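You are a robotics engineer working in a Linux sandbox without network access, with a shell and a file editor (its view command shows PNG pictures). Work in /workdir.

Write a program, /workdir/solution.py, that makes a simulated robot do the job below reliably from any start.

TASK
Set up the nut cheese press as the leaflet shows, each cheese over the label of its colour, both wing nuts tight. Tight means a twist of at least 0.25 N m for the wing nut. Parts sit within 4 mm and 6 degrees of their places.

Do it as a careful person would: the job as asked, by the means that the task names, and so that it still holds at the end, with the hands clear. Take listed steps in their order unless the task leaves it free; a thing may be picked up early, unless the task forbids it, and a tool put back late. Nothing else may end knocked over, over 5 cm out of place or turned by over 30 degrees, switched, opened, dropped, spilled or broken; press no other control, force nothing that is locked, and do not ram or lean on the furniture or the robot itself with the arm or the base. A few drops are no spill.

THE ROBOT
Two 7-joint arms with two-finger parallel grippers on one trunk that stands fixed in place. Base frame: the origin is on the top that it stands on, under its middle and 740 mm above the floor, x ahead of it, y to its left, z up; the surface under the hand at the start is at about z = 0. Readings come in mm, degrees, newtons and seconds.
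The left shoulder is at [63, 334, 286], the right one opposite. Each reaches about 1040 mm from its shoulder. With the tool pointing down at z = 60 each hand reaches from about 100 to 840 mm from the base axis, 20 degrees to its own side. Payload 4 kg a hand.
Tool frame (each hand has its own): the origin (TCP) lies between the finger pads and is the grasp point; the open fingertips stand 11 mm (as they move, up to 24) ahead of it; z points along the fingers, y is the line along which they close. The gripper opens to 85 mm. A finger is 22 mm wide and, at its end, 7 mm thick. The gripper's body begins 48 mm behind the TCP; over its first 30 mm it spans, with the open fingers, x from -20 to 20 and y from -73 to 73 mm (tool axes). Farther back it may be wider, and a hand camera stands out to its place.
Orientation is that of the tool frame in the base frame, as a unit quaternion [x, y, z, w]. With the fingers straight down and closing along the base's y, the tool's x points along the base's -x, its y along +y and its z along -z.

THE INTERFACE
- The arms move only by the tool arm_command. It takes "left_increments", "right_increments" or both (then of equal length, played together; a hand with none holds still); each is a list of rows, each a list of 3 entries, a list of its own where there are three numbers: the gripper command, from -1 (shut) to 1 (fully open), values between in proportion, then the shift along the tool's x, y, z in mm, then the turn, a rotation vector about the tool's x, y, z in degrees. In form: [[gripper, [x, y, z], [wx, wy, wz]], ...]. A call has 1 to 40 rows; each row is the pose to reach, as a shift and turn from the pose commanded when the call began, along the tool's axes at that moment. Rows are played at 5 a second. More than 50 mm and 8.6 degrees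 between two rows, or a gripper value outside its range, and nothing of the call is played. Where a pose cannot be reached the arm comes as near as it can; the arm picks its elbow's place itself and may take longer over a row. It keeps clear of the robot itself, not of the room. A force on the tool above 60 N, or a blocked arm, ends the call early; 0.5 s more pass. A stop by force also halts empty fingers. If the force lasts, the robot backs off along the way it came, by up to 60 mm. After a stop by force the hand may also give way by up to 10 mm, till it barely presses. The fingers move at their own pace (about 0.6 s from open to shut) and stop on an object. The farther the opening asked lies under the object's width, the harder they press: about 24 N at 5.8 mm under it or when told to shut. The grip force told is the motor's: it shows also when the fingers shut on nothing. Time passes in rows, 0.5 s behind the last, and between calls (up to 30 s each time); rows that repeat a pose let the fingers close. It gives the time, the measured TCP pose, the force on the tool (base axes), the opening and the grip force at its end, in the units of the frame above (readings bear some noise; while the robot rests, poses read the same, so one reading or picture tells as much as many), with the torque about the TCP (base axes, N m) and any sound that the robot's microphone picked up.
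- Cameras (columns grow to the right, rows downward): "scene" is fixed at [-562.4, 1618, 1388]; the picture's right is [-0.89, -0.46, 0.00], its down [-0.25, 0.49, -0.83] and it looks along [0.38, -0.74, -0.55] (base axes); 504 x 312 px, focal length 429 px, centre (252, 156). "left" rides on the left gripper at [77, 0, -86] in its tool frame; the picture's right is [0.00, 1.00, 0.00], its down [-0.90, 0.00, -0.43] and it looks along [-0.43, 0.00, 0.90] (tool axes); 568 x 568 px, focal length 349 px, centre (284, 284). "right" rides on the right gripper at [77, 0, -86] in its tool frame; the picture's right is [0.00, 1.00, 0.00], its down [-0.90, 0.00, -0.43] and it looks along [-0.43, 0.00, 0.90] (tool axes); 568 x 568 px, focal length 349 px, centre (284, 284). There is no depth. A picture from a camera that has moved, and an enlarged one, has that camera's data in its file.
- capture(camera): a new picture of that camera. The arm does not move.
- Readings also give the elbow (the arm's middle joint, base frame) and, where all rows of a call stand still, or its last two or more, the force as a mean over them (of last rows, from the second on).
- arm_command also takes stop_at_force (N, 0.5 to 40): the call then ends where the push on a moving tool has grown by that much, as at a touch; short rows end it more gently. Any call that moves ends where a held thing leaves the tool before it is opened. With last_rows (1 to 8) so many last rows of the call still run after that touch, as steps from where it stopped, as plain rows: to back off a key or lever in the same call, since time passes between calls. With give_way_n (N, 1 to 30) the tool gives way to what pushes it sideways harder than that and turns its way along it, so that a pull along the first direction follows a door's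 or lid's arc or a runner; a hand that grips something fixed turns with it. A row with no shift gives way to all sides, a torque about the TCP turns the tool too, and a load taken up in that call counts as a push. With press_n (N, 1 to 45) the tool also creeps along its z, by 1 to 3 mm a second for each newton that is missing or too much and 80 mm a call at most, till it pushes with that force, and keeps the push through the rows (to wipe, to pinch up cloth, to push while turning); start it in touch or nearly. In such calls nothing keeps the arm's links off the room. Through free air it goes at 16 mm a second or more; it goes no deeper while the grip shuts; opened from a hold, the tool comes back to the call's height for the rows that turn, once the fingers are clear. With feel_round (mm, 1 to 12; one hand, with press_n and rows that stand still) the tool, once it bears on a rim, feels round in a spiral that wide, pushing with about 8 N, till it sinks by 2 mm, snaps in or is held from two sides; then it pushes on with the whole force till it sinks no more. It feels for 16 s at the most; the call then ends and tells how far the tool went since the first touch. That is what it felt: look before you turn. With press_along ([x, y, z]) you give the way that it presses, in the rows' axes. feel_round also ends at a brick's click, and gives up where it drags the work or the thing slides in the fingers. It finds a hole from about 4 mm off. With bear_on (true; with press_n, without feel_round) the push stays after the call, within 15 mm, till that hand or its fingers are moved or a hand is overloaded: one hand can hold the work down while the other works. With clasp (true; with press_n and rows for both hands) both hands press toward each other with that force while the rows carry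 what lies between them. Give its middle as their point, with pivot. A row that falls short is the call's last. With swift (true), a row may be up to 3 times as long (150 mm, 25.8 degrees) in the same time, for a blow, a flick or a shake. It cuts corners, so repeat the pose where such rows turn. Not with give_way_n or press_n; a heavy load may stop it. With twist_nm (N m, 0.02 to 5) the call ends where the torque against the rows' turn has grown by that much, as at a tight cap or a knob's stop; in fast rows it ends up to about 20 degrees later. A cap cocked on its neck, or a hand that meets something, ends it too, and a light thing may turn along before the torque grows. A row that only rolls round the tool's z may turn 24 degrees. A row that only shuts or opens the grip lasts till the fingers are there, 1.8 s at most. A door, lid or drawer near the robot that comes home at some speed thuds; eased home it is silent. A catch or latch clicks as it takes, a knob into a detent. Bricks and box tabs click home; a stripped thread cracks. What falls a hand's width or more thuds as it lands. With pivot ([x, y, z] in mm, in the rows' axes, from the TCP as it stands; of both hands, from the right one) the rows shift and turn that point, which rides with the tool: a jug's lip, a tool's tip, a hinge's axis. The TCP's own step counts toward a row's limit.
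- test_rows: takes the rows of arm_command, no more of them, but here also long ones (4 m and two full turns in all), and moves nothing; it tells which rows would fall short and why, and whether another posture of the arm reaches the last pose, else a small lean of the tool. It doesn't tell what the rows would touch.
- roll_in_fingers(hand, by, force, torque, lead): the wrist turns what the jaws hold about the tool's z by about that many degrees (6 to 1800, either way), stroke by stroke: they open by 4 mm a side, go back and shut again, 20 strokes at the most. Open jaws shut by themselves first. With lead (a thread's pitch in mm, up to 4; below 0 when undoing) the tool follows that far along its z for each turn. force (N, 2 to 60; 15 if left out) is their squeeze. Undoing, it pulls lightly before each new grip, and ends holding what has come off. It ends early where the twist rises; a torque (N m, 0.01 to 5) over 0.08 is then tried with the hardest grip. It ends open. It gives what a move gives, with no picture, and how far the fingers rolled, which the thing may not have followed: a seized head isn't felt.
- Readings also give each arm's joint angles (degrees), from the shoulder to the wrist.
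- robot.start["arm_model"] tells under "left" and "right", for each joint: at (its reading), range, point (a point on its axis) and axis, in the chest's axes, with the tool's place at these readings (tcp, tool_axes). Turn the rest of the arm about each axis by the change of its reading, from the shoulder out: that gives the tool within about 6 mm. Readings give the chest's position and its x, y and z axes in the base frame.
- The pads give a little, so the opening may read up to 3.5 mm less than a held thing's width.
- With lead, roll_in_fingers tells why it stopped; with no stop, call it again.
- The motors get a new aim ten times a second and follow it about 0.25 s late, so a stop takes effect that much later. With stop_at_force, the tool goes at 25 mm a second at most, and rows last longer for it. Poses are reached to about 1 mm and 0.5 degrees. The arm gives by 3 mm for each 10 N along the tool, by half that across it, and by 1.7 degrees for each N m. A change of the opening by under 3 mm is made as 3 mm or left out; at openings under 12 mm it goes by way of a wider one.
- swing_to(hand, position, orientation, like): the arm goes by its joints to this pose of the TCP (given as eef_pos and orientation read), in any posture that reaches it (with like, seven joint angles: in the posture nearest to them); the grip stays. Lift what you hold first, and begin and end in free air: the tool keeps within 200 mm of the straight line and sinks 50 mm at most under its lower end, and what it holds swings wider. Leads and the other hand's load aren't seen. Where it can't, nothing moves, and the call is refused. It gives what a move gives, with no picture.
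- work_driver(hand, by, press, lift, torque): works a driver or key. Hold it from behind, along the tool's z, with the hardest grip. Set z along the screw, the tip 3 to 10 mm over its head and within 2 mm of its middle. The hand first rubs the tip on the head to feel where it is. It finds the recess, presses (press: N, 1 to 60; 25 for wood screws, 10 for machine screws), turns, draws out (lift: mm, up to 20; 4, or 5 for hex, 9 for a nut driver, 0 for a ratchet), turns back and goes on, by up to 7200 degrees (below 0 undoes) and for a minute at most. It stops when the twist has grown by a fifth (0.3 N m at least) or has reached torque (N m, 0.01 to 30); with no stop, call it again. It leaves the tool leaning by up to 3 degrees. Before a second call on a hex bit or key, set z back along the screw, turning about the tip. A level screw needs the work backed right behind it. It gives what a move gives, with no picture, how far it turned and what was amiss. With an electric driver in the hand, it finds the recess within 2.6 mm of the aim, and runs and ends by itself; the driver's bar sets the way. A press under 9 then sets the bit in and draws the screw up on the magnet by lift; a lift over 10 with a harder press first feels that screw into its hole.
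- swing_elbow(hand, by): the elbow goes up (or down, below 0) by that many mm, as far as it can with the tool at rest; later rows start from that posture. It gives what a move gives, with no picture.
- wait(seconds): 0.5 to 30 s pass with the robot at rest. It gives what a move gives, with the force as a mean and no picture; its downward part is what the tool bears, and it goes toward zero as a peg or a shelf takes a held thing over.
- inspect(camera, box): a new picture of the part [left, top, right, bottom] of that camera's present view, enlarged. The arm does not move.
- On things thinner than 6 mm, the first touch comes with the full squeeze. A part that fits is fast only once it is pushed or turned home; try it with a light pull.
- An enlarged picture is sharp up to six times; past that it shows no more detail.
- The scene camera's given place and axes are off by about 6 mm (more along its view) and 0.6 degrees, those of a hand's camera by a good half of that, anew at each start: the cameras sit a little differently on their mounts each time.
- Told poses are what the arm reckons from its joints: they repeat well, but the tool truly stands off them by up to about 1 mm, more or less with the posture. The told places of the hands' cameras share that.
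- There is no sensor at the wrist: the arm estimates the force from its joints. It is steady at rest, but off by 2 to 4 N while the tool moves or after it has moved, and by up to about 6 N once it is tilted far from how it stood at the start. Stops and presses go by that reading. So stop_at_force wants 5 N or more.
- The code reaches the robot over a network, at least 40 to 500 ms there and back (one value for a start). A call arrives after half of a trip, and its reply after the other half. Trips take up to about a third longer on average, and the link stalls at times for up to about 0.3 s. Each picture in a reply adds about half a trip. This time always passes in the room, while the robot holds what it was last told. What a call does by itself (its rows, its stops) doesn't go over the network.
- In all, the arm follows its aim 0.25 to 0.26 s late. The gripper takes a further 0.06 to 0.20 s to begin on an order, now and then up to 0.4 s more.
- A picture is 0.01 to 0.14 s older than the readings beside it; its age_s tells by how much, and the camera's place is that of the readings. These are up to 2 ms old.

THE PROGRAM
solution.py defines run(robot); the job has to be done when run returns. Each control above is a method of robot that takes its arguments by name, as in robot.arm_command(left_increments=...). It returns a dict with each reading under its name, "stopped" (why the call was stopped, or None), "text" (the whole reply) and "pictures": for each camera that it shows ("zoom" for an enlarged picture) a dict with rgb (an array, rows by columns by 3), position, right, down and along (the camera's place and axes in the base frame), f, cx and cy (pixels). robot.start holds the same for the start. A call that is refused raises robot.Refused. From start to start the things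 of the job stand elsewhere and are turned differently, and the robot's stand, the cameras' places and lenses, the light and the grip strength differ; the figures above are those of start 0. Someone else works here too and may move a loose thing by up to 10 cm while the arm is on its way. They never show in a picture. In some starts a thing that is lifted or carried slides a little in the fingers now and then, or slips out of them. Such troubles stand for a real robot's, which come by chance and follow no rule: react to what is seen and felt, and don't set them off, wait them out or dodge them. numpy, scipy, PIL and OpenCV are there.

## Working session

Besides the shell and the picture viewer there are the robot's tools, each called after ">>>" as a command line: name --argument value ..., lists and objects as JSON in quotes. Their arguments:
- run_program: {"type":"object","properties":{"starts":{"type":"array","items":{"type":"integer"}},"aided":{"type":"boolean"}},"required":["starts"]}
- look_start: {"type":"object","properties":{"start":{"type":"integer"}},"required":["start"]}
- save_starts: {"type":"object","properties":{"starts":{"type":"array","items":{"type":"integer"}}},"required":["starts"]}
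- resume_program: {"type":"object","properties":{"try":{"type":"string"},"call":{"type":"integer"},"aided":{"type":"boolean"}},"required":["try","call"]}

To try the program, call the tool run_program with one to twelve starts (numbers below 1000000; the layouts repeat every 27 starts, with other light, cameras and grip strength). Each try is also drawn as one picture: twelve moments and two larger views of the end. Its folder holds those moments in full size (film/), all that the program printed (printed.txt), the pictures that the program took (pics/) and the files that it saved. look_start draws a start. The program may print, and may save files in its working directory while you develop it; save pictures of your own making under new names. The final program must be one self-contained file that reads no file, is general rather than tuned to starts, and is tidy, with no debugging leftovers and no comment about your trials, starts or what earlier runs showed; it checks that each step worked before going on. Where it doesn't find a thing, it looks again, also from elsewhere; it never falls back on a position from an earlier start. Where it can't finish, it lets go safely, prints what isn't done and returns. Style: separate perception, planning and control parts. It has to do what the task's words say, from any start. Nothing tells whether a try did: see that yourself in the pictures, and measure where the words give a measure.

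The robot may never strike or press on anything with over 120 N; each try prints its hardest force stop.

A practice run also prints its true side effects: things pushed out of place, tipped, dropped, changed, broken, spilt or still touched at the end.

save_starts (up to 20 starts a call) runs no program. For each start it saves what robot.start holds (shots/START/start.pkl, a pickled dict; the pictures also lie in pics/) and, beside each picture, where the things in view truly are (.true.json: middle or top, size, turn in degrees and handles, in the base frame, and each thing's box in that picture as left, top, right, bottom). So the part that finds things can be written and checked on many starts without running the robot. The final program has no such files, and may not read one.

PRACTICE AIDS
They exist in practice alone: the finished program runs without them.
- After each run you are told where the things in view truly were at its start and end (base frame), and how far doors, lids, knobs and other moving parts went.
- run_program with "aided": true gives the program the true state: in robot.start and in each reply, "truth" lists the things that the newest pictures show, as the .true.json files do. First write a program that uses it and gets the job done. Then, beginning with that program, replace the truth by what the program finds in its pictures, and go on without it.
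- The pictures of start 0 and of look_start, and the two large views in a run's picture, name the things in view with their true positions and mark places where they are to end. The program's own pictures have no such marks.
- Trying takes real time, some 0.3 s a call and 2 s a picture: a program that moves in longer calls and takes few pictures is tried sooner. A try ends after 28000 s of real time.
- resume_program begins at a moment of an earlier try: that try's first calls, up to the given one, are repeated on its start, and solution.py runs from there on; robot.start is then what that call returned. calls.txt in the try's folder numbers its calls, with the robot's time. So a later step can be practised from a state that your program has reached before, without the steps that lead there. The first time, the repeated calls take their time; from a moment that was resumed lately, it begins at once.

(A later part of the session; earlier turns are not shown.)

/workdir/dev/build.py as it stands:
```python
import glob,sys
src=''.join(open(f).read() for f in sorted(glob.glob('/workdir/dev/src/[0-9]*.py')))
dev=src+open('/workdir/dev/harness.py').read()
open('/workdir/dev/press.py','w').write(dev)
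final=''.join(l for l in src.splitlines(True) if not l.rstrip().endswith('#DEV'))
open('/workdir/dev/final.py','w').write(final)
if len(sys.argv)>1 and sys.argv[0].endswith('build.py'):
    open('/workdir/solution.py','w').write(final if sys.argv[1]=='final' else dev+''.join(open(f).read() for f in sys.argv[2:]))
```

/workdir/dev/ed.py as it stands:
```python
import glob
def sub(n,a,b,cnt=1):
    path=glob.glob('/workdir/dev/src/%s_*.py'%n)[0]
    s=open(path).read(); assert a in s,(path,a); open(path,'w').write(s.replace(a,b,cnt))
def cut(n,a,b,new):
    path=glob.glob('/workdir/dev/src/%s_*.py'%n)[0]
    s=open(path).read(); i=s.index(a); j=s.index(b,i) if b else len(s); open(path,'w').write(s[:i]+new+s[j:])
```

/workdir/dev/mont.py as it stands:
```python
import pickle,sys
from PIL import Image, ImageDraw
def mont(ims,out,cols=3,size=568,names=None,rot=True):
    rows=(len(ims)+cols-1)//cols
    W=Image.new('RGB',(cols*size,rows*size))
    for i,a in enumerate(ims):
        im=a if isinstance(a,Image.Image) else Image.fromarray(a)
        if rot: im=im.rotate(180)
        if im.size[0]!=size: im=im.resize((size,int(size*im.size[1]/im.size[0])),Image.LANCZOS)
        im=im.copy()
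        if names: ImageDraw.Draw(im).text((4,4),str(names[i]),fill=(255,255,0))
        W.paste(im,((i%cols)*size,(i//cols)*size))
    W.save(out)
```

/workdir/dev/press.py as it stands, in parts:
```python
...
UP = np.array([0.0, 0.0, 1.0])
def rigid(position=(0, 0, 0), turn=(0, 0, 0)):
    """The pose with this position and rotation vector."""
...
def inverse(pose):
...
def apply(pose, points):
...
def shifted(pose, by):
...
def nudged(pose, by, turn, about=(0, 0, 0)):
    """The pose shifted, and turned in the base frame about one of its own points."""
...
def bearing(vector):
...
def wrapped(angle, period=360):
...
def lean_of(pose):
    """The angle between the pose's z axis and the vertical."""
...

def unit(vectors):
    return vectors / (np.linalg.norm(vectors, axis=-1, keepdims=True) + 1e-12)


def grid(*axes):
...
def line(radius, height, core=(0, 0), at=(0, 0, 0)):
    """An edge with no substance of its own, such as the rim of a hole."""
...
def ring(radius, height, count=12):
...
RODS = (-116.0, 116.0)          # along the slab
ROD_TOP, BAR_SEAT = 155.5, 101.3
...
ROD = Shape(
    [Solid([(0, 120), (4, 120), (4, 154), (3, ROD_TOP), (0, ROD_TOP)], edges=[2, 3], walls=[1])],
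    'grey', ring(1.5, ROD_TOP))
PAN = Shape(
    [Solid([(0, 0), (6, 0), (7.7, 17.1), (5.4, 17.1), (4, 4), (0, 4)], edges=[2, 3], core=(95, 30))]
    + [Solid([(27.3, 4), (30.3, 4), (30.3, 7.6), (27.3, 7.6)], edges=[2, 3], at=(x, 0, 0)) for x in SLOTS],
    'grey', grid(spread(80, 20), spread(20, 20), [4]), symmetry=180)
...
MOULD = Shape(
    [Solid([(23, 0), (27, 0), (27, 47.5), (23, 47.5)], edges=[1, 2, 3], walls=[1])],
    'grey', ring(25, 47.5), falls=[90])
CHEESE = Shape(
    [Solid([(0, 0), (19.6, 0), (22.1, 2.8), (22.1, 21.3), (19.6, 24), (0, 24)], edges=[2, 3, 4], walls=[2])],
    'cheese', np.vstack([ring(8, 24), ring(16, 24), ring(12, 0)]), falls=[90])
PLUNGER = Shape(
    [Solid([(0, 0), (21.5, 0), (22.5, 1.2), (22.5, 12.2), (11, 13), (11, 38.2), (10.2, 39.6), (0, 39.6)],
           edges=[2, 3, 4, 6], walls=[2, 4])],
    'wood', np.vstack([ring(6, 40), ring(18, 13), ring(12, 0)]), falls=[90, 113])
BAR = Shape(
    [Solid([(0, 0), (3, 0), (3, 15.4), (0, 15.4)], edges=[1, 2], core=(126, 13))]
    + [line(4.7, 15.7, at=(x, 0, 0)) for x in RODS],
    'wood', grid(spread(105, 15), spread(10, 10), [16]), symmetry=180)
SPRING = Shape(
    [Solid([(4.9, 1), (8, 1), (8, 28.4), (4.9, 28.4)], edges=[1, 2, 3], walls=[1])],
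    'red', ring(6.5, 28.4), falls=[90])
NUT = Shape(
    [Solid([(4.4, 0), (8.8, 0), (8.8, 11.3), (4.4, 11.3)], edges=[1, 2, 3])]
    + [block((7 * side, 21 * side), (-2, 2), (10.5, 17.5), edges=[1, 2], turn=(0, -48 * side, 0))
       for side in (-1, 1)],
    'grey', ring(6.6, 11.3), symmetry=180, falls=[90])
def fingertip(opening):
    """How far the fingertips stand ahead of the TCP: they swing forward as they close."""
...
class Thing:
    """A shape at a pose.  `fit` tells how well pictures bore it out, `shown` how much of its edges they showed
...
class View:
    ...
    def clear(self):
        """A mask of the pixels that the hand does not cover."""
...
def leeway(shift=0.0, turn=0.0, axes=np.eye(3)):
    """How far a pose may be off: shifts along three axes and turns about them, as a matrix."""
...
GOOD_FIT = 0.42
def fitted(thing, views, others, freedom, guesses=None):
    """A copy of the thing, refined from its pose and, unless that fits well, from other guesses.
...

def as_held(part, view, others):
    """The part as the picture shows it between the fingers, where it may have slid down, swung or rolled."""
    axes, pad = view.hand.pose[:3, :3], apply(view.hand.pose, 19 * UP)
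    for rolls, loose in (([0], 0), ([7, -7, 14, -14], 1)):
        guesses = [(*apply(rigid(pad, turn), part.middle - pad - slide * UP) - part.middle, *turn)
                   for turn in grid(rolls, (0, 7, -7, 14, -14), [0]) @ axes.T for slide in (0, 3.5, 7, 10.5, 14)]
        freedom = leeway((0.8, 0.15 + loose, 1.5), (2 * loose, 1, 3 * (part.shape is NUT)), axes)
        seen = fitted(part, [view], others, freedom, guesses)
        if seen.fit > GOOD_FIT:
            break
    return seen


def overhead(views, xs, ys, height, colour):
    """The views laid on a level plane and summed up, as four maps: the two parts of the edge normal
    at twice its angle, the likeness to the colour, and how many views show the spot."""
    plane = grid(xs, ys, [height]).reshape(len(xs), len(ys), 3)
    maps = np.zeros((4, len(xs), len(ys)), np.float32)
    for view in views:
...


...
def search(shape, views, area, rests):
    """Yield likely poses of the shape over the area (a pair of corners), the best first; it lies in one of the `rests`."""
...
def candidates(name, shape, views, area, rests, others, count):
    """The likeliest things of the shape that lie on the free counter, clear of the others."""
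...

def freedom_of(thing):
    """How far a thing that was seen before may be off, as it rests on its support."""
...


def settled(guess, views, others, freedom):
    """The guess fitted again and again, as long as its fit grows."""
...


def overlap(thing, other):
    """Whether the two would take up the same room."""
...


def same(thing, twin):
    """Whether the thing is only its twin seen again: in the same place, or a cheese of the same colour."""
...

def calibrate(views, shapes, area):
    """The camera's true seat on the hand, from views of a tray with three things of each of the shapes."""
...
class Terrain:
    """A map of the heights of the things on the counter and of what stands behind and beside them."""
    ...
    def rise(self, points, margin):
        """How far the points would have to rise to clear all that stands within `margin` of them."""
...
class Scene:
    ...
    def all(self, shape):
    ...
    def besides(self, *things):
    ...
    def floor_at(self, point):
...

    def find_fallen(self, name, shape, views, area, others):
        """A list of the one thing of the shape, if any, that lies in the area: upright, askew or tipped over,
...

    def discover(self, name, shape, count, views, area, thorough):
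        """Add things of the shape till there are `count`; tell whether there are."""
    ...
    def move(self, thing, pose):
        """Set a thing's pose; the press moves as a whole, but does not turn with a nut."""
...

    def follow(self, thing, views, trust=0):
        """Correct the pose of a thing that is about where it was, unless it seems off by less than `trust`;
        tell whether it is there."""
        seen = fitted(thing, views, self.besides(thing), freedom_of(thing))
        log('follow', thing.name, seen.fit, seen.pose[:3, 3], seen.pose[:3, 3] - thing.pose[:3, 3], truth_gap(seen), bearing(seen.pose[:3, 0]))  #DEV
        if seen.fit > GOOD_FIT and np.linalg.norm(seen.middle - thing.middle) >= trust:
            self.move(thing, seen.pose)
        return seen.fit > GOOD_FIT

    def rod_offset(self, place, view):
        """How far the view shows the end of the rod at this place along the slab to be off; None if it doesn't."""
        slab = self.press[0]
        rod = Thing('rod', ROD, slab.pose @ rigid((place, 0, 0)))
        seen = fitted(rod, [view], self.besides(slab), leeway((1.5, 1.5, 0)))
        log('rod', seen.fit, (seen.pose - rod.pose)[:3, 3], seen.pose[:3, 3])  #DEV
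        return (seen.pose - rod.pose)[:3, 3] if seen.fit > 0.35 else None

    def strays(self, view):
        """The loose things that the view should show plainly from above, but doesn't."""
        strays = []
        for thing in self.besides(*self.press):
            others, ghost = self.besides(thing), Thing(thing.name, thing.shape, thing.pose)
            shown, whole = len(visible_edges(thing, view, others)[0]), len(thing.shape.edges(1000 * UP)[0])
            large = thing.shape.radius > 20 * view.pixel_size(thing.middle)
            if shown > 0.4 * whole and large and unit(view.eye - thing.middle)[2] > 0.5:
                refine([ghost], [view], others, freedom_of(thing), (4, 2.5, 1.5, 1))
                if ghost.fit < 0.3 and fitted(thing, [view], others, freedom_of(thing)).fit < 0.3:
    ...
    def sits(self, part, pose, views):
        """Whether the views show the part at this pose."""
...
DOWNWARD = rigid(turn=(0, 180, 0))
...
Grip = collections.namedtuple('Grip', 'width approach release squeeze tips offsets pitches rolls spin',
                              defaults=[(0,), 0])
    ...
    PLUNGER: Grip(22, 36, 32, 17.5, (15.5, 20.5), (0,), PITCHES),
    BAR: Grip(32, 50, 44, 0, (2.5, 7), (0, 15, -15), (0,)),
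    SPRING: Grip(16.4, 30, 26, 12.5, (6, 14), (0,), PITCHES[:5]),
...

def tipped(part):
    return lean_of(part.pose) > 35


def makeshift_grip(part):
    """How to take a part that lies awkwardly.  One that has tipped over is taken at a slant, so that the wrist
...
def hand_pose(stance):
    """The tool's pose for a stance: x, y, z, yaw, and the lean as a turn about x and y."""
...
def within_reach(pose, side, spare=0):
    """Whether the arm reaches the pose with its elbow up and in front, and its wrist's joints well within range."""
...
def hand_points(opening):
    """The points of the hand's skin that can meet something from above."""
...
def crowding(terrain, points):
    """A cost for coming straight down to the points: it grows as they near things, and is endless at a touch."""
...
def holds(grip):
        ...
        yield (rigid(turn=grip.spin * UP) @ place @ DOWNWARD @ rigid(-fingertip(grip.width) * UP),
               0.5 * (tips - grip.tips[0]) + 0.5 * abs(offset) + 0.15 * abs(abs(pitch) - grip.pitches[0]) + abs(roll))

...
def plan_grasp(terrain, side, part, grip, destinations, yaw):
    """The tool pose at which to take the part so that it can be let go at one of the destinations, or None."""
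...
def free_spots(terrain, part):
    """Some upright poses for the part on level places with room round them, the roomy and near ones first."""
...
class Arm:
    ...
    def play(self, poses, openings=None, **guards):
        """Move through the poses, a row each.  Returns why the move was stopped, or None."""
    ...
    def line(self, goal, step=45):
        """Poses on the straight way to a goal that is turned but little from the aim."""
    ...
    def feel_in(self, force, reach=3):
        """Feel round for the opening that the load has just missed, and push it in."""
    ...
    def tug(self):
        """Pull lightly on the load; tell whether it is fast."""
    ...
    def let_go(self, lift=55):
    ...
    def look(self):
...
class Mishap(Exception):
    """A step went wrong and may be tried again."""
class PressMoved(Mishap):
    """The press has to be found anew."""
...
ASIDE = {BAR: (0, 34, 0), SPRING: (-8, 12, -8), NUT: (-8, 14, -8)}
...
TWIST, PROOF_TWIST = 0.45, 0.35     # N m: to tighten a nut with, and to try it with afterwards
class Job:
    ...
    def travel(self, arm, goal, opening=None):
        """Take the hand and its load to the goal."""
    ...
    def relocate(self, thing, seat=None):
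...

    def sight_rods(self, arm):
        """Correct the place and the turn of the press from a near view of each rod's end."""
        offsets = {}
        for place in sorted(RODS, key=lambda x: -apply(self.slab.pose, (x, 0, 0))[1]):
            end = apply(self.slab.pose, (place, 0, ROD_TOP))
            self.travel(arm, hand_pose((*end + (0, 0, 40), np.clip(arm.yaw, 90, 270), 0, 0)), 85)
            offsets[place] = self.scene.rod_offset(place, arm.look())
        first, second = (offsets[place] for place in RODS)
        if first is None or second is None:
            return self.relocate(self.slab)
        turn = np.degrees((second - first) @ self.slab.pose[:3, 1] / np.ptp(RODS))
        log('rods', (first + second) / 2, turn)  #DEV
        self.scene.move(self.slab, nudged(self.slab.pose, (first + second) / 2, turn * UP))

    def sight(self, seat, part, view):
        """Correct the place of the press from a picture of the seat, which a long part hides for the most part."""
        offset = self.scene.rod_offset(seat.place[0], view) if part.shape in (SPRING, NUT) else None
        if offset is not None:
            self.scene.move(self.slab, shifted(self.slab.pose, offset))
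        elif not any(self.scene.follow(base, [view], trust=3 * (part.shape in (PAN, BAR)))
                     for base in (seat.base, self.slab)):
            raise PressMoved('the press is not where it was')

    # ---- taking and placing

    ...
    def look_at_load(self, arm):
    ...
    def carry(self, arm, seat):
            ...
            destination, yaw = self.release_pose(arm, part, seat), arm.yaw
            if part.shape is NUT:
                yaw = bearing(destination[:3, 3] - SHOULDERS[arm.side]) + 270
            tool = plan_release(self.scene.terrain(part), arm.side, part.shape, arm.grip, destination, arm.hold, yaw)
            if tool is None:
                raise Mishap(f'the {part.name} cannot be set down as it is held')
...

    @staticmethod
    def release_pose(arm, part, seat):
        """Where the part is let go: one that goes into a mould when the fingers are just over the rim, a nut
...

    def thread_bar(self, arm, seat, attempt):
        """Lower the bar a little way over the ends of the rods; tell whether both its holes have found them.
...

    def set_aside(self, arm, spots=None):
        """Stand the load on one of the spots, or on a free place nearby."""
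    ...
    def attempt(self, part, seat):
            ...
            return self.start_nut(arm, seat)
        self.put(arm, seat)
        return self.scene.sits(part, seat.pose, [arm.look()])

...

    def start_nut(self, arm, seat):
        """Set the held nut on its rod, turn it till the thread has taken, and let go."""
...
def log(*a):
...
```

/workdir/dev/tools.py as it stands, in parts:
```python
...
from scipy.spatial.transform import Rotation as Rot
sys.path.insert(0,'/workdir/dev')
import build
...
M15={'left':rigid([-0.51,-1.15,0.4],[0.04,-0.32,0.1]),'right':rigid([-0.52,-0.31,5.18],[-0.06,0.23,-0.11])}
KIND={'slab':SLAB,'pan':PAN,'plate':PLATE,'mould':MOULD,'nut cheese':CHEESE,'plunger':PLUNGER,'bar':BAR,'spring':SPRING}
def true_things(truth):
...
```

```bash
cd /workdir; cat > /tmp/e1.py <<'E'
import sys; sys.path.insert(0,'/workdir/dev')
from ed import *
# ---- held bar
cut(3,'def as_held(','def overhead(','''def as_held(part, view, others):
    """The part as the picture shows it between the fingers, where it may have slid down, swung or rolled."""
    axes, pad = view.hand.pose[:3, :3], apply(view.hand.pose, 19 * UP)
    sideways, twist = {BAR: (0.5, 0.5), NUT: (0.15, 3)}.get(part.shape, (0.15, 0))
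    for rolls, loose in (([0], 0), ([7, -7, 14, -14], 1)):
        guesses = [(*apply(rigid(pad, turn), part.middle - pad - slide * UP) - part.middle, *turn)
                   for turn in grid(rolls, (0, 7, -7, 14, -14), [0]) @ axes.T for slide in (0, 3.5, 7, 10.5, 14)]
        freedom = leeway((0.8, sideways + loose, 1.5), (2 * loose, 1, twist), axes)
        seen = fitted(part, [view], others, freedom, guesses)
        if seen.fit > GOOD_FIT:
            break
    if part.shape is BAR:       # the pads keep it square, whatever slight twist the picture shows
        twist = wrapped(bearing(seen.pose[:3, 0] @ axes), 180)
        seen.pose = nudged(seen.pose, 0, -twist * axes[:, 2], apply(inverse(seen.pose), view.eye))
    return seen


''')
sub(5,"BAR: Grip(32, 50, 44, 0, (2.5, 7), (0, 15, -15), (0,)),","BAR: Grip(32, 50, 44, 0, (2.5, 7), (-34, -24, 0), (0,)),      # off its middle, so that the camera sees a hole")
sub(5,"""               0.5 * (tips - grip.tips[0]) + 0.5 * abs(offset) + 0.15 * abs(abs(pitch) - grip.pitches[0]) + abs(roll))""",
"""               0.5 * (tips - grip.tips[0] + abs(offset - grip.offsets[0]))
               + 0.15 * abs(abs(pitch) - grip.pitches[0]) + abs(roll))""")
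# ---- fallen things
cut(4,'def settled(','def overlap(','''def settled(guess, views, others, freedom, guesses=None):
    """The guess fitted again and again, as long as its fit grows."""
    best = fitted(guess, views, others, freedom, guesses)
    for _ in range(2):
        if 0.25 < best.fit < 0.6:
            best = max(best, fitted(best, views, others, freedom), key=lambda thing: thing.fit)
    return best


''')
cut(4,'    def find_fallen(','    def discover(','''    def at_rest(self, guess, views, others):
        """The guess fitted as it lies flat on what is under it or, if that fits clearly better, askew."""
        terrain = Terrain(self.fixtures + others)
        slants = [(0, 0, -sink, *axis) for axis in ring(18, 0, 6) for sink in (0, 8)]
        askew = settled(guess, views, others, leeway(3, 9), slants)
        pose = guess.pose if tipped(guess) else nudged(guess.pose, 0, righting(guess.pose), guess.shape.middle)
        flat = Thing(guess.name, guess.shape, shifted(pose, terrain.rise(apply(pose, guess.shape.skin), 0) * UP))
        flat = fitted(flat, views, others, freedom_of(flat))
        supported = -5 < terrain.rise(apply(askew.pose, guess.shape.skin), 0) < 12 or askew.credit > 0.6
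        log('fallen', guess.name, guess.middle, askew.credit, askew.middle, lean_of(askew.pose), supported, 'flat', flat.credit, flat.middle)  #DEV
        return askew if supported and askew.credit > flat.credit + 0.04 else flat

    def find_fallen(self, name, shape, views, area, others):
        """A list of the one thing of the shape, if any, that lies in the area: upright, askew or tipped over,
        on the counter or on other things."""
        doubles = [other for other in others if other.shape is shape or {other.shape, shape} == {CHEESE, PLUNGER}]
        tops = {round(apply(part.pose, part.shape.height * UP)[2]) for part in self.press[1:]}
        found = []
        for levels, rest in itertools.product(([2], [12, 23, 32, *tops]), shape.rests):
            for guess in candidates(name, shape, views, area, [shifted(rest, z * UP) for z in levels], doubles, 4):
                trial = self.at_rest(guess, views, others)
                if trial.credit > GOOD_FIT and not any(same(trial, double) for double in doubles):
                    found.append(trial)
            if any(thing.credit > 0.65 for thing in found):
                break
        return sorted(found, key=lambda thing: thing.credit)[-1:]

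''')
cut(4,'def same(','def calibrate(','''def same(thing, other):
    """Whether the thing is only the other seen again: in the same place, or a cheese of the same colour."""
    alike = thing.shape is other.shape is CHEESE and np.linalg.norm(thing.tint - other.tint) < 0.18
    return alike or overlap(thing, other)


''')
cut(4,'    def follow(','    def strays(','''    def follow(self, thing, views, trust=0):
        """Correct the pose of a thing that is about where it was, unless it seems off by less than `trust`;
        tell whether it is there.  One that was leaning may have settled since."""
        if lean_of(thing.pose) > 4 and not tipped(thing):
            seen = self.at_rest(thing, views, self.besides(thing))
        else:
            seen = fitted(thing, views, self.besides(thing), freedom_of(thing))
        log('follow', thing.name, seen.fit, seen.pose[:3, 3], seen.pose[:3, 3] - thing.pose[:3, 3], truth_gap(seen), bearing(seen.pose[:3, 0]))  #DEV
        if seen.fit > GOOD_FIT and np.linalg.norm(seen.middle - thing.middle) >= trust:
            self.move(thing, seen.pose)
        return seen.fit > GOOD_FIT

    def follow_rod(self, view):
        """Correct the place of the nearer rod, with the other kept on its line; tell whether the view shows it."""
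        slab = self.press[0]
        place = min(RODS, key=lambda x: np.linalg.norm(apply(slab.pose, (x, 0, 0)) - view.eye))
        rod = Thing('rod', ROD, slab.pose @ rigid((place, 0, 0)))
        seen = fitted(rod, [view], self.besides(slab), leeway((1.5, 1.5, 0)))
        log('rod', seen.fit, (seen.pose - rod.pose)[:3, 3], seen.pose[:3, 3])  #DEV
        if seen.fit > 0.35:
            along, across, _ = apply(inverse(rod.pose), seen.pose[:3, 3])
            turn = np.degrees(across / (2 * place))
            self.move(slab, nudged(slab.pose, along * slab.pose[:3, 0], turn * UP, (-place, 0, 0)))
        return seen.fit > 0.35

''')
sub(1,'''def unit(''','''def righting(pose):
    """The shortest turn that sets the pose upright."""
    return unit(np.cross(pose[:3, 2], UP)) * lean_of(pose)


def unit(''')
sub(5,'''def tipped(part):
    return lean_of(part.pose) > 35


''','')
sub(4,'''def freedom_of(''','''def tipped(thing):
    return lean_of(thing.pose) > 35


def freedom_of(''')
# ---- job
cut(7,'    def sight_rods(','    # ---- taking and placing','''    def sight_rods(self, arm):
        """Correct the place and the turn of the press from a near view of each rod's end."""
        for end in sorted(apply(self.slab.pose, grid(RODS, [0], [ROD_TOP])), key=lambda end: -end[1]):
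            self.travel(arm, hand_pose((*end + 40 * UP, np.clip(arm.yaw, 90, 270), 0, 0)), 85)
            if not self.scene.follow_rod(arm.look()):
                self.relocate(self.slab)

    def sight(self, seat, part, view):
        """Correct the place of the seat from a picture of it; a long part in the hand hides too much for fine work.

        The part that bears the seat has some play, so the aim is drawn a little toward its due place on the slab.
        """
        if part.shape in ASIDE and self.scene.follow_rod(view):
            return
        slab_seen = self.scene.follow(self.slab, [view], trust=3 * (part.shape in (PAN, BAR)))
        due = seat.pose
        if seat.base is not self.slab and self.scene.follow(seat.base, [view]):
            pull = 0.7 * slab_seen * (due - seat.pose)[:3, 3]
            self.scene.move(self.slab, shifted(self.slab.pose, unit(pull) * min(np.linalg.norm(pull), 0.8)))
        elif not slab_seen:
            raise PressMoved('the press is not where it was')

''')
sub(7,'''        if seen.fit > GOOD_FIT:
            part.pose, arm.hold''','''        part.fit = seen.fit
        if seen.fit > GOOD_FIT:
            part.pose, arm.hold''')
cut(7,'    def thread_bar(','    def set_aside(','''    def insert(self, arm, seat, attempt):
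        """Lower the load into its guide; tell whether it is in far enough to be let go.

        If it stops short it may have been pushed up in the fingers, so it is looked at and lowered once more.
        """
        part, tolerance = arm.load, min(4, seat.entry / 2.4)

        def is_down():
            return (part.pose - self.release_pose(arm, part, seat))[2, 3] <= tolerance

        def depth():
            return seat.entry - (part.pose - seat.pose)[2, 3]

        for retry in range(2):
            goal = self.release_pose(arm, part, seat)
            self.sink(arm, shifted(goal, -2 * np.allclose(goal, seat.pose) * UP), 5 if seat.entry > 20 else 3)
            if not is_down() and not retry:
                self.look_at_load(arm)
            if is_down() or depth() < 3:
                break
        if not is_down() and attempt and part.shape is not CHEESE:
            arm.feel_in(10)
        return is_down() or depth() > 12

    def thread_bar(self, arm, seat, attempt):
        """Work the bar down the rods, keeping it level; tell whether it is far enough down to be let go.

        If an end stays on top of its rod, the next attempt is aimed a little to one side, turning about the other.
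        """
        bar, goal, reach = arm.load, shifted(seat.pose, (seat.entry - 10) * UP), 3
        for _ in range(4):
            if self.sink(arm, goal, 4) > 4:
                arm.feel_in(8, reach)
            self.look_at_load(arm)
            low, high = sorted(apply(bar.pose, grid(RODS, [0], [0])), key=lambda end: end[2])
            log('ends', low[2], high[2])  #DEV
            if not BAR_SEAT + 4 < high[2] < ROD_TOP - 5:
                break
            arm.play(arm.line(nudged(arm.aim, 0, righting(bar.pose), apply(inverse(arm.hold), BAR.middle))))
            goal, reach = shifted(bar.pose, (BAR_SEAT - 2 - bar.pose[2, 3]) * UP), 1.5
        if low[2] < ROD_TOP - 5 <= high[2]:
            turn = 0.45 * (attempt + 1) * (-1) ** attempt
            self.scene.move(self.slab, nudged(self.slab.pose, 0, turn * UP, apply(inverse(self.slab.pose), low)))
        return high[2] < ROD_TOP - 12

    def start_nut(self, arm, seat, attempt):
        """Set the nut on its rod and give it half a turn; tell whether the thread has taken."""
        self.sink(arm, shifted(seat.pose, -2 * UP), 3)
        if attempt > 1:
            arm.feel_in(8)
        turns = [nudged(arm.aim, 0, -turn * UP, inverse(arm.hold)[:3, 3]) for turn in np.linspace(7.5, 180, 24)]
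        arm.play(turns, press_n=5, twist_nm=TWIST)
        return arm.tug()

    def put(self, arm, seat):
        """Put the load on its seat and let go.  One that does not show plainly in the fingers gets one attempt."""
        part = arm.load
        engage = {BAR: self.thread_bar, NUT: self.start_nut}.get(part.shape, self.insert)
        for attempt in range(4):
            self.carry(arm, seat)
            self.align(arm, seat)
            if engage(arm, seat, attempt):
                return arm.let_go()
            if part.fit < GOOD_FIT:
                break
        raise Mishap(f'the {part.name} does not go on')

''')
cut(7,'    def start_nut(self, arm, seat):','    @staticmethod\n    def regrip','')
sub(7,'''        if part.shape is NUT:
            return self.start_nut(arm, seat)
        self.put(arm, seat)
        return self.scene.sits(part, seat.pose, [arm.look()])''','''        self.put(arm, seat)
        return part.shape is NUT or self.scene.sits(part, seat.pose, [arm.look()])''')
E
python /tmp/e1.py && python dev/build.py dev && cat runs/013*/log.txt runs/012*/log.txt | grep "^#[0-9]* held " | python -c "
import sys,re,collections,numpy as np
D=collections.defaultdict(list)
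for l in sys.stdin:
    m=re.search(r'held ([a-z ]+) (\d\.\d+)',l); D[m[1]].append(float(m[2]))
for k,v in D.items(): print(k,len(v),np.sort(v)[:10],np.median(v))
"
cat > /tmp/c4.py <<'E'
import sys,time; sys.path.insert(0,'/workdir/dev')
from tools import *
r=Run('013_start36'); L=r.looks()
for n in (116,120,133,137,157,165,169,177):
    m=L[L.index(n)-1]; views=[r.view(m),r.view(n)]; sc=r.scene(116)
    sc2=r.scene(n); ch=[k for k,t in enumerate(sc.things) if t.shape is CHEESE]
    t=[q for q in views[1].truth if 'nut cheese' in q['name'] and q['tilt']>10][0]
    truth=[q['centre'] for q in views[1].truth if 'nut cheese' in q['name']]
    k=max(ch,key=lambda k:min(np.linalg.norm(sc.things[k].middle-c) for c in truth+[(269,-409,16),(268,-324,16)]) )
    th=sc2.things[k]; t0=time.time(); press._LOG.clear()
    f=sc2.find_fallen('cheese',CHEESE,views,np.array(t['centre'][:2])+np.array([[-120],[120]])+(10,-30),sc2.besides(th))
    print(n,[(round(x.credit,2),x.middle-t['centre'],round(lean_of(x.pose))) for x in f],'%.0fs'%(time.time()-t0))
v=r.view(262); sc=r.scene(262); p=[t for t in sc.things if t.shape is PLUNGER and t not in sc.press][0]; press._TRUTH[:]=v.truth; press.ECHO=True
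print(lean_of(p.pose)); sc.follow(p,[v]); print(lean_of(p.pose))
E
python /tmp/c4.py
```

```text
116 [] 38s
120 [(0.61, array([  -6.53, -156.36,  -67.87]), 20)] 32s
133 [(np.float64(0.5), array([ 6.38, -7.8 , 16.79]), 19)] 23s
137 [(np.float64(0.59), array([ 2.74, 47.94,  1.03]), 4)] 27s
157 [] 20s
165 [(0.81, array([ 0.09,  0.22, -1.63]), 22)] 13s
169 [(0.45, array([ 7.67, -0.32,  9.8 ]), 0)] 35s
177 [] 40s
23.149339758748855
#0 follow plunger 0.45 [ 343.29 -353.1    12.23] [-1.35  2.81  0.  ] | err [ 0.1 -1.9  6.4] tilt 0 13.44
23.149339758748855Traceback (most recent call last):
  File "/tmp/e1.py", line 4, in <module>
    cut(3,'def as_held(','def overhead(','''def as_held(part, view, others):
    ~~~^^^^^^^^^^^^^^^^^^^^^^^^^^^^^^^^^^^^^^^^^^^^^^^^^^^^^^^^^^^^^^^^^^^^^
        """The part as the picture shows it between the fingers, where it may have slid down, swung or rolled."""
        ^^^^^^^^^^^^^^^^^^^^^^^^^^^^^^^^^^^^^^^^^^^^^^^^^^^^^^^^^^^^^^^^^^^^^^^^^^^^^^^^^^^^^^^^^^^^^^^^^^^^^^^^^
    ...<14 lines>...
    
    
    ''')
    ^^^^
  File "/workdir/dev/ed.py", line 7, in cut
    s=open(path).read(); i=s.index(a); j=s.index(b,i) if b else len(s); open(path,'w').write(s[:i]+new+s[j:])
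                                         ~~~~~~~^^^^^
ValueError: substring not found
```

```bash
cd /workdir; tail -n 5 dev/src/3_perception.py; head -n 5 dev/src/4_search.py; sed -i "s/^cut(3,'def as_held(','def overhead(',/cut(3,'def as_held(',None,/" /tmp/e1.py; python /tmp/e1.py && python dev/build.py dev && cat runs/013*/log.txt runs/012*/log.txt | grep "^#[0-9]* held " | python -c "
import sys,re,collections,numpy as np
D=collections.defaultdict(list)
for l in sys.stdin:
    m=re.search(r'held ([a-z ]+) (\d\.\d+)',l); D[m[1]].append(float(m[2]))
for k,v in D.items(): print(k,len(v),np.sort(v)[:10],np.median(v))
"; python /tmp/c4.py
```

```text
        freedom = leeway((0.8, 0.15 + loose, 1.5), (2 * loose, 1, 3 * (part.shape is NUT)), axes)
        seen = fitted(part, [view], others, freedom, guesses)
        if seen.fit > GOOD_FIT:
            break
    return seen


def overhead(views, xs, ys, height, colour):
    """The views laid on a level plane and summed up, as four maps: the two parts of the edge normal
    at twice its angle, the likeness to the colour, and how many views show the spot."""
drip pan 32 [0.51 0.55 0.57 0.59 0.62 0.62 0.63 0.64 0.64 0.64] 0.67
drain plate 62 [0.43 0.47 0.48 0.49 0.49 0.51 0.52 0.52 0.53 0.55] 0.615
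mould 62 [0.55 0.57 0.63 0.65 0.65 0.65 0.67 0.67 0.67 0.68] 0.725
cheese 61 [0.45 0.49 0.49 0.5  0.5  0.5  0.51 0.51 0.51 0.51] 0.58
plunger 71 [0.24 0.33 0.38 0.38 0.4  0.49 0.51 0.52 0.52 0.53] 0.62
bar 76 [0.47 0.5  0.51 0.52 0.54 0.55 0.56 0.56 0.56 0.57] 0.73
spring 50 [0.42 0.42 0.5  0.5  0.51 0.52 0.52 0.54 0.54 0.54] 0.6
wing nut 39 [0.42 0.42 0.42 0.44 0.45 0.46 0.46 0.46 0.47 0.47] 0.51
116 [(0.63, array([ 0.52, -0.24, -0.92]), 22)] 36s
120 [(0.65, array([ 0.63, -0.75,  0.29]), 20)] 31s
133 [(0.7, array([ 0.17,  0.67, -1.21]), 24)] 16s
137 [(0.69, array([ 0.42, -0.1 , -0.32]), 23)] 17s
157 [] 16s
165 [(0.67, array([ 1.57, -1.57,  0.04]), 22)] 12s
169 [(0.7, array([ 0.35, -0.02, -1.55]), 23)] 17s
177 [] 35s
23.149339758748855
#0 fallen plunger [ 343.33 -363.59   30.43] 0.65 [ 343.31 -360.74   25.65] 4.08 True flat 0.73 [ 343.16 -359.24   23.8 ]
#0 follow plunger 0.80 [ 343.16 -359.24    4.  ] [-1.47 -3.32 -8.23] | err [ 0.2 -0.2 -0.2] tilt 0 6.78
0.0
```

```bash
cd /workdir; for d in runs/01[0-3]_start*; do echo -n "$(basename $d): "; awk '/=====/{p=$3" "$4} /MISHAP/{ $1="";$2=""; printf "[%s:%s] ", p, substr($0,1,60)}' $d/log.txt | cut -c1-400; echo; done
```

```text
010_start0: [bar :  the fingers have no room at the bar] [bar :  the fingers have no room at the bar] [bar :  the fingers have no room at the bar] [bar :  the fingers have no room at the bar] [bar :  the fingers have no room at the bar] [bar :  the fingers have no room at the bar] [bar :  the fingers have no room at the bar] 

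010_start10: [bar :  stopped in row 7 (right hand): the held thing left the too] [spring :  stopped in row 6 (right hand): the held thing left the too] [wing nut:  the wing nut is not where it was] [wing nut:  the wing nut slipped out] [wing nut:  the fingers have no room at the wing nut] [wing nut:  the fingers have no room at the wing nut] [wing nut:  the fingers have no room at the wing nut] [wing nut:  the

010_start15: [drip pan:  stopped in row 19 (left hand): the held thing left the too] [drip pan:  the drip pan does not go in] 

010_start16: [drain plate:  stopped in row 13 (left hand): the held thing left the too] [wing nut:  the wing nut is not where it was] [wing nut:  the wing nut does not catch the thread] 

010_start17: [wing nut:  the wing nut is not where it was] [wing nut:  the wing nut does not catch the thread] [wing nut:  the fingers have no room at the wing nut] [wing nut:  the wing nut does not catch the thread] 

010_start3: [drain plate:  stopped in row 16 (left hand): the held thing left the too] [wing nut:  the wing nut is not where it was] [wing nut:  the fingers have no room at the wing nut] [wing nut:  the fingers have no room at the wing nut] [wing nut:  the fingers have no room at the wing nut] [wing nut:  the fingers have no room at the wing nut] [wing nut:  the fingers have no room at the wing nut] [wing nut

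010_start5: [cheese :  the cheese is not where it was] [wing nut:  the wing nut is not where it was] [wing nut:  the fingers have no room at the wing nut] [wing nut:  the wing nut does not catch the thread] [wing nut:  the fingers have no room at the wing nut] [wing nut:  the fingers have no room at the wing nut] [wing nut:  the wing nut does not catch the thread] [wing nut:  the wing nut does not catch the t

010_start9: [bar :  the fingers have no room at the bar] 

011_start0: 
011_start15: [drain plate:  stopped in row 24 (left hand): the held thing left the too] 

011_start18: [wing nut:  the fingers missed the wing nut] 

011_start19: 
011_start20: [drip pan:  the drip pan does not stay upright in the fingers] [drain plate:  the fingers missed the drain plate] [drain plate:  stopped in row 3 (left hand): the held thing left the tool] [drain plate:  the fingers missed the drain plate] [drain plate:  the fingers missed the drain plate] [bar :  stopped in row 1 (right hand): the held thing left the too] 

011_start24: 
011_start25: 
011_start9: [drain plate:  the fingers missed the drain plate] 

012_start13: [drain plate:  stopped in row 3 (left hand): the held thing left the tool] 

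012_start19: [drain plate:  the drain plate slipped out] [cheese :  the fingers missed the cheese] [bar :  things do not stay in their places] 

012_start20: [cheese :  the fingers met something at the cheese] [cheese :  stopped in row 5 (right hand): the held thing left the too] [cheese :  the fingers have no room at the cheese] [cheese :  the fingers have no room at the cheese] [cheese :  the fingers have no room at the cheese] [cheese :  the fingers have no room at the cheese] 

012_start21: [drain plate:  the fingers missed the drain plate] 

012_start22: 
012_start23: 
012_start25: 
012_start26: [plunger :  the plunger is not where it was] [plunger :  stopped in row 5 (right hand): the held thing left the too] [wing nut:  stopped in row 4 (right hand): the held thing left the too] 

013_start27: [spring :  stopped in row 8 (right hand): the held thing left the too] 

013_start28: [wing nut:  the wing nut is not where it was] 

013_start29: 
013_start30: 
013_start31: [drain plate:  the fingers missed the drain plate] 

013_start32: 
013_start33: 
013_start34: [drain plate:  the fingers missed the drain plate] [drain plate:  stopped in row 13 (left hand): the held thing left the too] 

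013_start35: [drain plate:  the fingers missed the drain plate] [bar :  the bar does not go in] 

013_start36: [cheese :  stopped in row 7 (right hand): the held thing left the too] [cheese :  the cheese is not where it was] [plunger :  I cannot make out the plunger in the fingers] 

013_start37: [plunger :  the plunger is not where it was] 

013_start38: 
```

```bash
cd /workdir; for d in runs/01[0-3]_start*; do awk -v d=$(basename $d) '/=====/{p=$3" "$4} /left the tool/&&/ t=/{print d,p,substr($0,1,90), substr($0,index($0,"stopped in row"),18), "prev:", substr(prev,1,75)} / t=/{prev=$0}' $d/log.txt; done; echo; cat runs/01[1-3]*/log.txt | grep "^#[0-9]* held " | python -c "
import sys,re,collections,numpy as np
D=collections.defaultdict(list)
for l in sys.stdin:
    m=re.search(r'held ([a-z ]+) (\d\.\d+) \[([^\]]*)\] \[([^\]]*)\]',l); v=np.array(m[3].split(),float); w=np.array(m[4].split(),float)
    if np.linalg.norm(v)>2.8 or np.linalg.norm(w[:2])>3: D[m[1]].append((v.round(0).tolist(),w.round(0).tolist()))
for k,v in D.items(): print(k,len(v),v[:8])
"
```

```text
010_start10 bar  #171    r t=364.9 n=15 [ 471.6 -149.1   63.8  270.6   -0.2   -0.1] e [  63.63 -113.28 -132 stopped in row 7 ( prev: #170    r t=361.0 n=1 [ 479.8 -320.8   43.1  269.9   -0.2   -0.4] e [-0.12 
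010_start10 spring  #195    r t=416.8 n=10 [ 393.5 -219.7  132.   157.    -0.2    0. ] e [ 30.18 -58.95 -76.74 stopped in row 6 ( prev: #194    r t=413.9 n=1 [ 417.7 -271.3   35.2  150.2    0.1    0.2] e [0.1 0.
010_start10 wing nut #293    r t=683.0 n=1 [372.   81.1 196.3 142.8   0.2   0.2] e [-0.38 -0.36 -0.26] [-0.   0 stopped in row 1 ( prev: #290    r t=677.9 n=31 [357.7  75.3 205.2 142.9   0.3   0.1] e [0.36 1.   1
010_start15 drip pan #24    l t=66.7 n=20 [370.4 -32.3  62.3 269.7  -0.1  -0.1] e [25.05 -0.34  4.5 ] [-0.1 -0. stopped in row 19  prev: #23    l t=60.1 n=1 [455.3 268.6  24.6 269.7   0.    0.2] e [1.13 0.08 0.24
010_start16 drain plate #37    l t=90.4 n=16 [436.2  -1.9  82.  225.4   0.2  -0.4] e [60.24 83.14 10.  ] [ 0.1 -0. stopped in row 13  prev: #36    r t=85.9 n=7 [ 419.3 -380.6  229.8  199.9   -0.     0.1] e [-0.7 -0.
010_start3 drain plate #55    l t=115.1 n=16 [342.8 -20.7  78.1 150.3   0.3   0.1] e [-1.07  0.57  6.7 ] [ 0.2 -0 stopped in row 16  prev: #54    l t=110.1 n=1 [365.3 279.9  34.8 150.2   0.    0.1] e [ 0.04 -0.13 -
011_start15 drain plate #36    l t=98.5 n=24 [345.  -84.5  82.8 135.    0.4  -0. ] e [-0.14  0.69  7.3 ] [ 0.3 -0. stopped in row 24  prev: #35    r t=91.5 n=7 [ 420.8 -380.3  229.9  200.     0.1    0.1] e [ 0.8 -0.
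011_start20 drip pan #32    l t=77.2 n=20 [362.5 -23.9 170.2 271.7  11.1   0.4] e [ -63.25 -299.26  116.14] [-7 stopped in row 3 ( prev: #29    l t=68.8 n=5 [358.7 -23.8  70.2 271.7  11.7   0.5] e [ 0.04  0.21 -0
011_start20 drain plate #83    l t=201.2 n=3 [319.2 252.2  53.9 180.  -12.3  12.8] e [-27.13   2.64   0.03] [-0.3  stopped in row 3 ( prev: #81    l t=194.5 n=1 [306.9 252.9  36.7 180.  -12.4  13. ] e [-0.27  0.5   
011_start20 bar  #260    r t=523.1 n=21 [ 543.7 -382.8   40.4  268.5    0.5   10.3] e [ 292.73 -347.79  -11 stopped in row 1 ( prev: #258    r t=518.3 n=1 [ 543.7 -382.8   33.8  268.5    0.7   10.1] e [-0.14 
011_start20 wing nut #397    r t=867.0 n=17 [ 420.6 -378.7  230.5  299.9    0.1   -0.2] e [0.6 1.3 0.5] [ 0.1 - stopped in row 17  prev: #395    r t=861.7 n=1 [346.  110.5 175.8 328.6  -0.5  -0.3] e [-1.5 -1.   0
011_start9 wing nut #311    r t=622.9 n=16 [ 419.7 -360.7  218.3  300.1   -0.1    0.1] e [ -0.3  19.3 -11.7] [ stopped in row 15  prev: #309    r t=617.8 n=1 [340.4 105.5 176.7 327.8  -0.7  -0.6] e [-1.2 -1.8  0
012_start13 drain plate #44    l t=106.2 n=15 [371.6 186.3  61.6 238.    0.    0. ] e [ 14.75 268.92 -14.4 ] [ 0.  stopped in row 3 ( prev: #43    r t=103.6 n=7 [ 419.9 -380.7  229.5  200.2    0.1    0.2] e [-0.1 -0
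012_start19 drain plate #57    l t=129.8 n=4 [382.2 -14.3  62.4 153.8   0.2   0.2] e [ 0.92  0.13 10.69] [ 0.   0. stopped in row 1 ( prev: #56    l t=129.2 n=1 [382.2 -14.8  62.4 153.8   0.1   0.3] e [ 0.34 -0.25  
012_start20 cheese  #129    r t=242.0 n=14 [ 333.9 -367.7   97.8  209.7    0.     0. ] e [  86.83 -251.29   39 stopped in row 5 ( prev: #127    r t=238.1 n=1 [ 347.6 -404.5   44.4  209.7    0.1    0. ] e [ 0.38 
012_start26 plunger  #155    r t=312.8 n=16 [ 239.4 -243.    71.5  197.1   -3.8   11.5] e [-138.97 -232.31  -66 stopped in row 5 ( prev: #154    r t=309.8 n=1 [ 261.8 -352.6   46.   195.    -3.    11.6] e [-0.38 
012_start26 wing nut #283    r t=575.1 n=40 [ 418.5 -394.1   57.    98.3   -0.1   -0.2] e [  32.9  -505.   -150 stopped in row 4 ( prev: #282    r t=571.7 n=1 [ 412.6 -415.5   31.1   88.5   -0.2    0. ] e [-0.19 
013_start27 spring  #213    r t=490.3 n=18 [ 437.7 -110.5   93.1  342.3   -0.2    0. ] e [  30.96 -212.72 -118 stopped in row 8 ( prev: #212    r t=486.1 n=1 [ 418.6 -270.7   34.9  330.2   -0.    -0.1] e [-1.15 
013_start34 drain plate #71    l t=154.3 n=19 [421.1  44.4 116.8  45.    0.3   0.1] e [76.38 -0.54 41.58] [0.1 0.1 stopped in row 13  prev: #70    l t=149.6 n=1 [408.9 352.9  34.4  59.8  -0.3   0.2] e [ 0.46 -0.19  
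013_start36 cheese  #144    r t=406.8 n=9 [ 329.9 -289.4  107.5  229.    -9.8    8.4] e [  7.9  -45.94  39.29] stopped in row 7 ( prev: #142    r t=403.2 n=1 [ 350.9 -402.9   50.9  239.7  -10.3    6.2] e [-0.88 

bar 9 [([-0.0, -0.0, -1.0], [-0.0, -3.0, 0.0]), ([-0.0, -0.0, -0.0], [0.0, -4.0, 0.0]), ([0.0, 0.0, 3.0], [-0.0, 0.0, -0.0]), ([0.0, -0.0, -0.0], [-0.0, -5.0, -0.0]), ([-0.0, -0.0, 1.0], [0.0, 3.0, -0.0]), ([0.0, -0.0, -1.0], [-0.0, -6.0, 0.0]), ([-0.0, -0.0, 0.0], [0.0, 5.0, -0.0]), ([-1.0, 0.0, -0.0], [0.0, 4.0, 0.0])]
spring 19 [([-1.0, -1.0, 4.0], [-2.0, 1.0, 0.0]), ([-0.0, 0.0, -1.0], [-7.0, 13.0, 0.0]), ([-1.0, -0.0, 5.0], [0.0, 0.0, 0.0]), ([-8.0, -0.0, 8.0], [11.0, 6.0, 0.0]), ([-0.0, 0.0, 1.0], [-4.0, 7.0, -0.0]), ([-1.0, -1.0, 3.0], [-0.0, 0.0, 0.0]), ([-2.0, -0.0, 6.0], [-8.0, 13.0, 0.0]), ([-2.0, 0.0, 8.0], [-4.0, 8.0, 0.0])]
drip pan 4 [([0.0, 0.0, 10.0], [0.0, 3.0, 0.0]), ([-2.0, 0.0, 3.0], [0.0, 8.0, 0.0]), ([-3.0, -0.0, 4.0], [0.0, 8.0, 0.0]), ([-0.0, 0.0, 5.0], [-0.0, -0.0, -0.0])]
drain plate 1 [([1.0, 0.0, 2.0], [12.0, -7.0, -1.0])]
wing nut 6 [([0.0, -1.0, -0.0], [4.0, 0.0, 1.0]), ([1.0, -1.0, -1.0], [4.0, 8.0, 2.0]), ([0.0, -0.0, -1.0], [5.0, 14.0, -2.0]), ([1.0, 0.0, 3.0], [-0.0, -0.0, 1.0]), ([1.0, 0.0, 2.0], [-0.0, -1.0, -0.0]), ([-1.0, 0.0, -1.0], [0.0, -7.0, 1.0])]
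mould 2 [([1.0, 0.0, 4.0], [0.0, 0.0, 0.0]), ([0.0, 0.0, -0.0], [3.0, 6.0, -0.0])]
plunger 8 [([-0.0, 0.0, 4.0], [1.0, -0.0, 0.0]), ([0.0, -0.0, 4.0], [1.0, 1.0, -0.0]), ([1.0, 1.0, 7.0], [0.0, -0.0, 0.0]), ([2.0, -1.0, 18.0], [0.0, -4.0, -0.0]), ([2.0, -1.0, 4.0], [-7.0, 3.0, -0.0]), ([2.0, -0.0, 6.0], [-14.0, -2.0, 1.0]), ([3.0, -1.0, 4.0], [-8.0, -7.0, 0.0]), ([-0.0, -2.0, 7.0], [0.0, -5.0, -0.0])]
cheese 3 [([-1.0, 0.0, 2.0], [-4.0, 8.0, 0.0]), ([-1.0, 0.0, 0.0], [4.0, -7.0, -0.0]), ([-1.0, 1.0, 3.0], [8.0, -10.0, 3.0])]
```

```bash
cd /workdir; cat > /tmp/c5.py <<'E'
import sys,time; sys.path.insert(0,'/workdir/dev')
from tools import *
r=Run('013_start33'); L=r.looks()
def at(step): 
    n=int([l for l in r.log if '===== '+step in l][0].split()[0][1:]); return [m for m in L if m>n][0]
rng=np.random.default_rng(0)
for name,shape,side,places in (('spring',SPRING,'right',[(430,-130),(400,-300),(250,-100),(450,50)]),('wing nut',NUT,'right',[(430,-130),(400,-300),(250,-100),(450,50)]),('plunger',PLUNGER,'right',[(260,-130),(440,-130)]),('cheese',CHEESE,'right',[(260,-130),(440,-130)]),('mould',MOULD,'left',[(260,120),(440,120)])):
    sc=r.scene(at(name)); part=[t for t in sc.all(shape) if t not in sc.press][0]
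    for rest in shape.rests[1:]:
      for p in places:
        res=''; t0=time.time()
        for yaw in range(0,360,30):
            part.pose=rigid((*p,sc.floor_at(p)),(0,0,yaw))@rest
            spots=free_spots(sc.terrain(),part)
            tool=plan_grasp(sc.terrain(part),side,part,makeshift_grip(part),spots,180)
            res+='  - ' if tool is None else '%3.0f '%(180-lean_of(tool))
        print(name,round(lean_of(rest)),p,res,'%.1fs'%((time.time()-t0)/12),flush=True)
E
timeout 550 python /tmp/c5.py
```

```text
spring 90 (430, -130)   -  36  33  36   -  36   -   -   -   -   -   -  0.5s
spring 90 (400, -300)   -  36   -   -   -  36  36  36  36   -   -   -  0.4s
spring 90 (250, -100)   -   -   -   -   -   -  36  36  36  36   -   -  0.4s
spring 90 (450, 50)  36  45  33   -   -   -   -   -   -   -   -   -  0.4s
wing nut 90 (430, -130)   -   -   -   -   -   -   -   -   -   -   -   -  0.3s
wing nut 90 (400, -300)   -   -   -   -   -   -   -   -   -   -   -   -  0.3s
wing nut 90 (250, -100)   -   -   -   -   -   -   -   -   -   -   -   -  0.3s
wing nut 90 (450, 50)   -  33   -   -   -   -   -   -   -   -   -   -  0.3s
plunger 90 (260, -130)  47  47   -   -   -  60   -  58  47  52  54  54  0.8s
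plunger 90 (440, -130)  36  33  33  36  54  47  47  43  36   -  43  36  0.7s
plunger 113 (260, -130)   -   -   -   -   -   -   -  58   -   -   -   -  0.3s
plunger 113 (440, -130)   -   -   -   -   -   -   -   -   -   -   -   -  0.3s
cheese 90 (260, -130)  47  47  36  43   -   -  47  45  47  52   -   -  0.8s
cheese 90 (440, -130)  47  47   -   -   -  45  47   -   -   -   -  47  0.8s
mould 90 (260, 120)  45   -  52  52   -  47  36   -   -  52  47  47  1.0s
mould 90 (440, 120)  45   -   -  36  33   -  33  36   -   -   -  43  0.6s
```

```bash
cd /workdir; cat > /tmp/c6.py <<'E'
import sys,time; sys.path.insert(0,'/workdir/dev')
from tools import *
r=Run('013_start33'); L=r.looks()
print([j['range'] for j in r.start['arm_model']['right']['joints']] if 'joints' in r.start['arm_model']['right'] else r.start['arm_model']['right'])
def at(step): 
    n=int([l for l in r.log if '===== '+step in l][0].split()[0][1:]); return [m for m in L if m>n][0]
sc=r.scene(at('spring')); T=sc.terrain(); pts=hand_points(26)
for p in [(430,-130),(400,-300),(250,-100),(450,50),(250,60),(300,-400),(470,-450),(260,200)]:
    for sign,nm in ((1,'cam up  '),(-1,'cam down')):
        row=[]
        for yaw in range(0,360,20):
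            best=-1
            for lean in range(0,66,5):
                tool=rigid((*p,sc.floor_at(p)+14),(0,0,yaw))@rigid(turn=(0,sign*lean,0))@DOWNWARD@rigid(-fingertip(16)*UP)
                if within_reach(tool,'right',6) and within_reach(shifted(tool,70*UP),'right',6) and crowding(T,apply(tool,pts))<np.inf: best=lean
            row.append('%3d'%best)
        print(p,nm,' '.join(row))
E
python /tmp/c6.py
```

```text
{'at': [-19.27, 26.19, 22.43, 83.89, -10.13, 71.81, -137.15], 'range': [[-175.0, 175.0], [-126.0, 126.0], [-175.0, 175.0], [2.0, 145.0], [-175.0, 175.0], [-117.0, 117.0], [-175.0, 175.0]], 'point': [[60.0, -330.0, -128.3], [58.2, -335.1, 0.0], [143.8, -371.7, 188.8], [235.4, -397.5, 376.5], [384.8, -527.3, 310.8], [458.9, -595.6, 277.9], [459.1, -595.9, 110.5]], 'axis': [[0.0, 0.0, 1.0], [0.3301, 0.944, 0.0], [-0.4166, 0.1457, -0.8973], [0.6283, 0.7596, -0.1684], [-0.6976, 0.6458, 0.3102], [0.679, 0.7341, -0.0013], [-0.0006, 0.0023, 1.0]], 'slides': [False, False, False, False, False, False, False], 'tcp': [459.2, -596.2, -31.6], 'tool_axes': [[-1.0, -0.0014, -0.0006], [-0.0014, 1.0, -0.0023], [0.0006, -0.0023, -1.0]]}
(430, -130) cam up    -1  -1  -1  -1  -1  -1  -1  -1   5   0   0  -1  -1  -1  -1  -1  40  20
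(430, -130) cam down  -1  -1  -1  -1  -1  -1  -1  30  25  20  25  35  -1  -1  -1  -1  -1   0
(400, -300) cam up    -1  -1   5  15  25  20  25  20   5   5  -1   5   5  15  25  25  10  -1
(400, -300) cam down  -1  -1   5   5  15  40  50  45   5  20  -1  45  45  45  20  25  20   5
(250, -100) cam up    10   0  -1  -1   0  10  20  20  15   0   0   0   0   0   0  15  20  10
(250, -100) cam down   0   0  -1  -1   0   0  35  15   0   0   0   5  25  50  50  50  50  50
(450, 50) cam up    35  -1  -1  -1  15  -1   5   5   5   5   5   5   0  -1  45  55  40  35
(450, 50) cam down   0  -1  -1  -1  -1  50  40  25  15  15  15  25  25  30  -1   5  -1  -1
(250, 60) cam up    15  15  -1  -1  -1   5  35  50  45  35  25  10  10  10  25  30  20  15
(250, 60) cam down  50  50  35  -1  -1  50  25   5   0   0   0  10  40  40  45  50  50  50
(300, -400) cam up    -1  -1  10  15  -1  -1  -1  -1  -1  -1  -1  -1  -1  15  10   5  -1  -1
(300, -400) cam down  -1  -1  -1  50  45  45  50  50  45  50  45  40  50  50  50  -1  -1  -1
(470, -450) cam up    -1   5  30  30  40  35  25  10  10  10  25  30  30  30  30  15  -1  -1
(470, -450) cam down  -1  50  45  30  30  30  30  15  15  15  20  30  30  50  50  30  30  -1
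(260, 200) cam up    50  30   0  -1  -1   5  35  50  65  65  30  35  20  20  35  35  30  40
(260, 200) cam down  50  30  50  -1  -1  50  20  15  30  50  30  25  20  20  25  35  50  50
```

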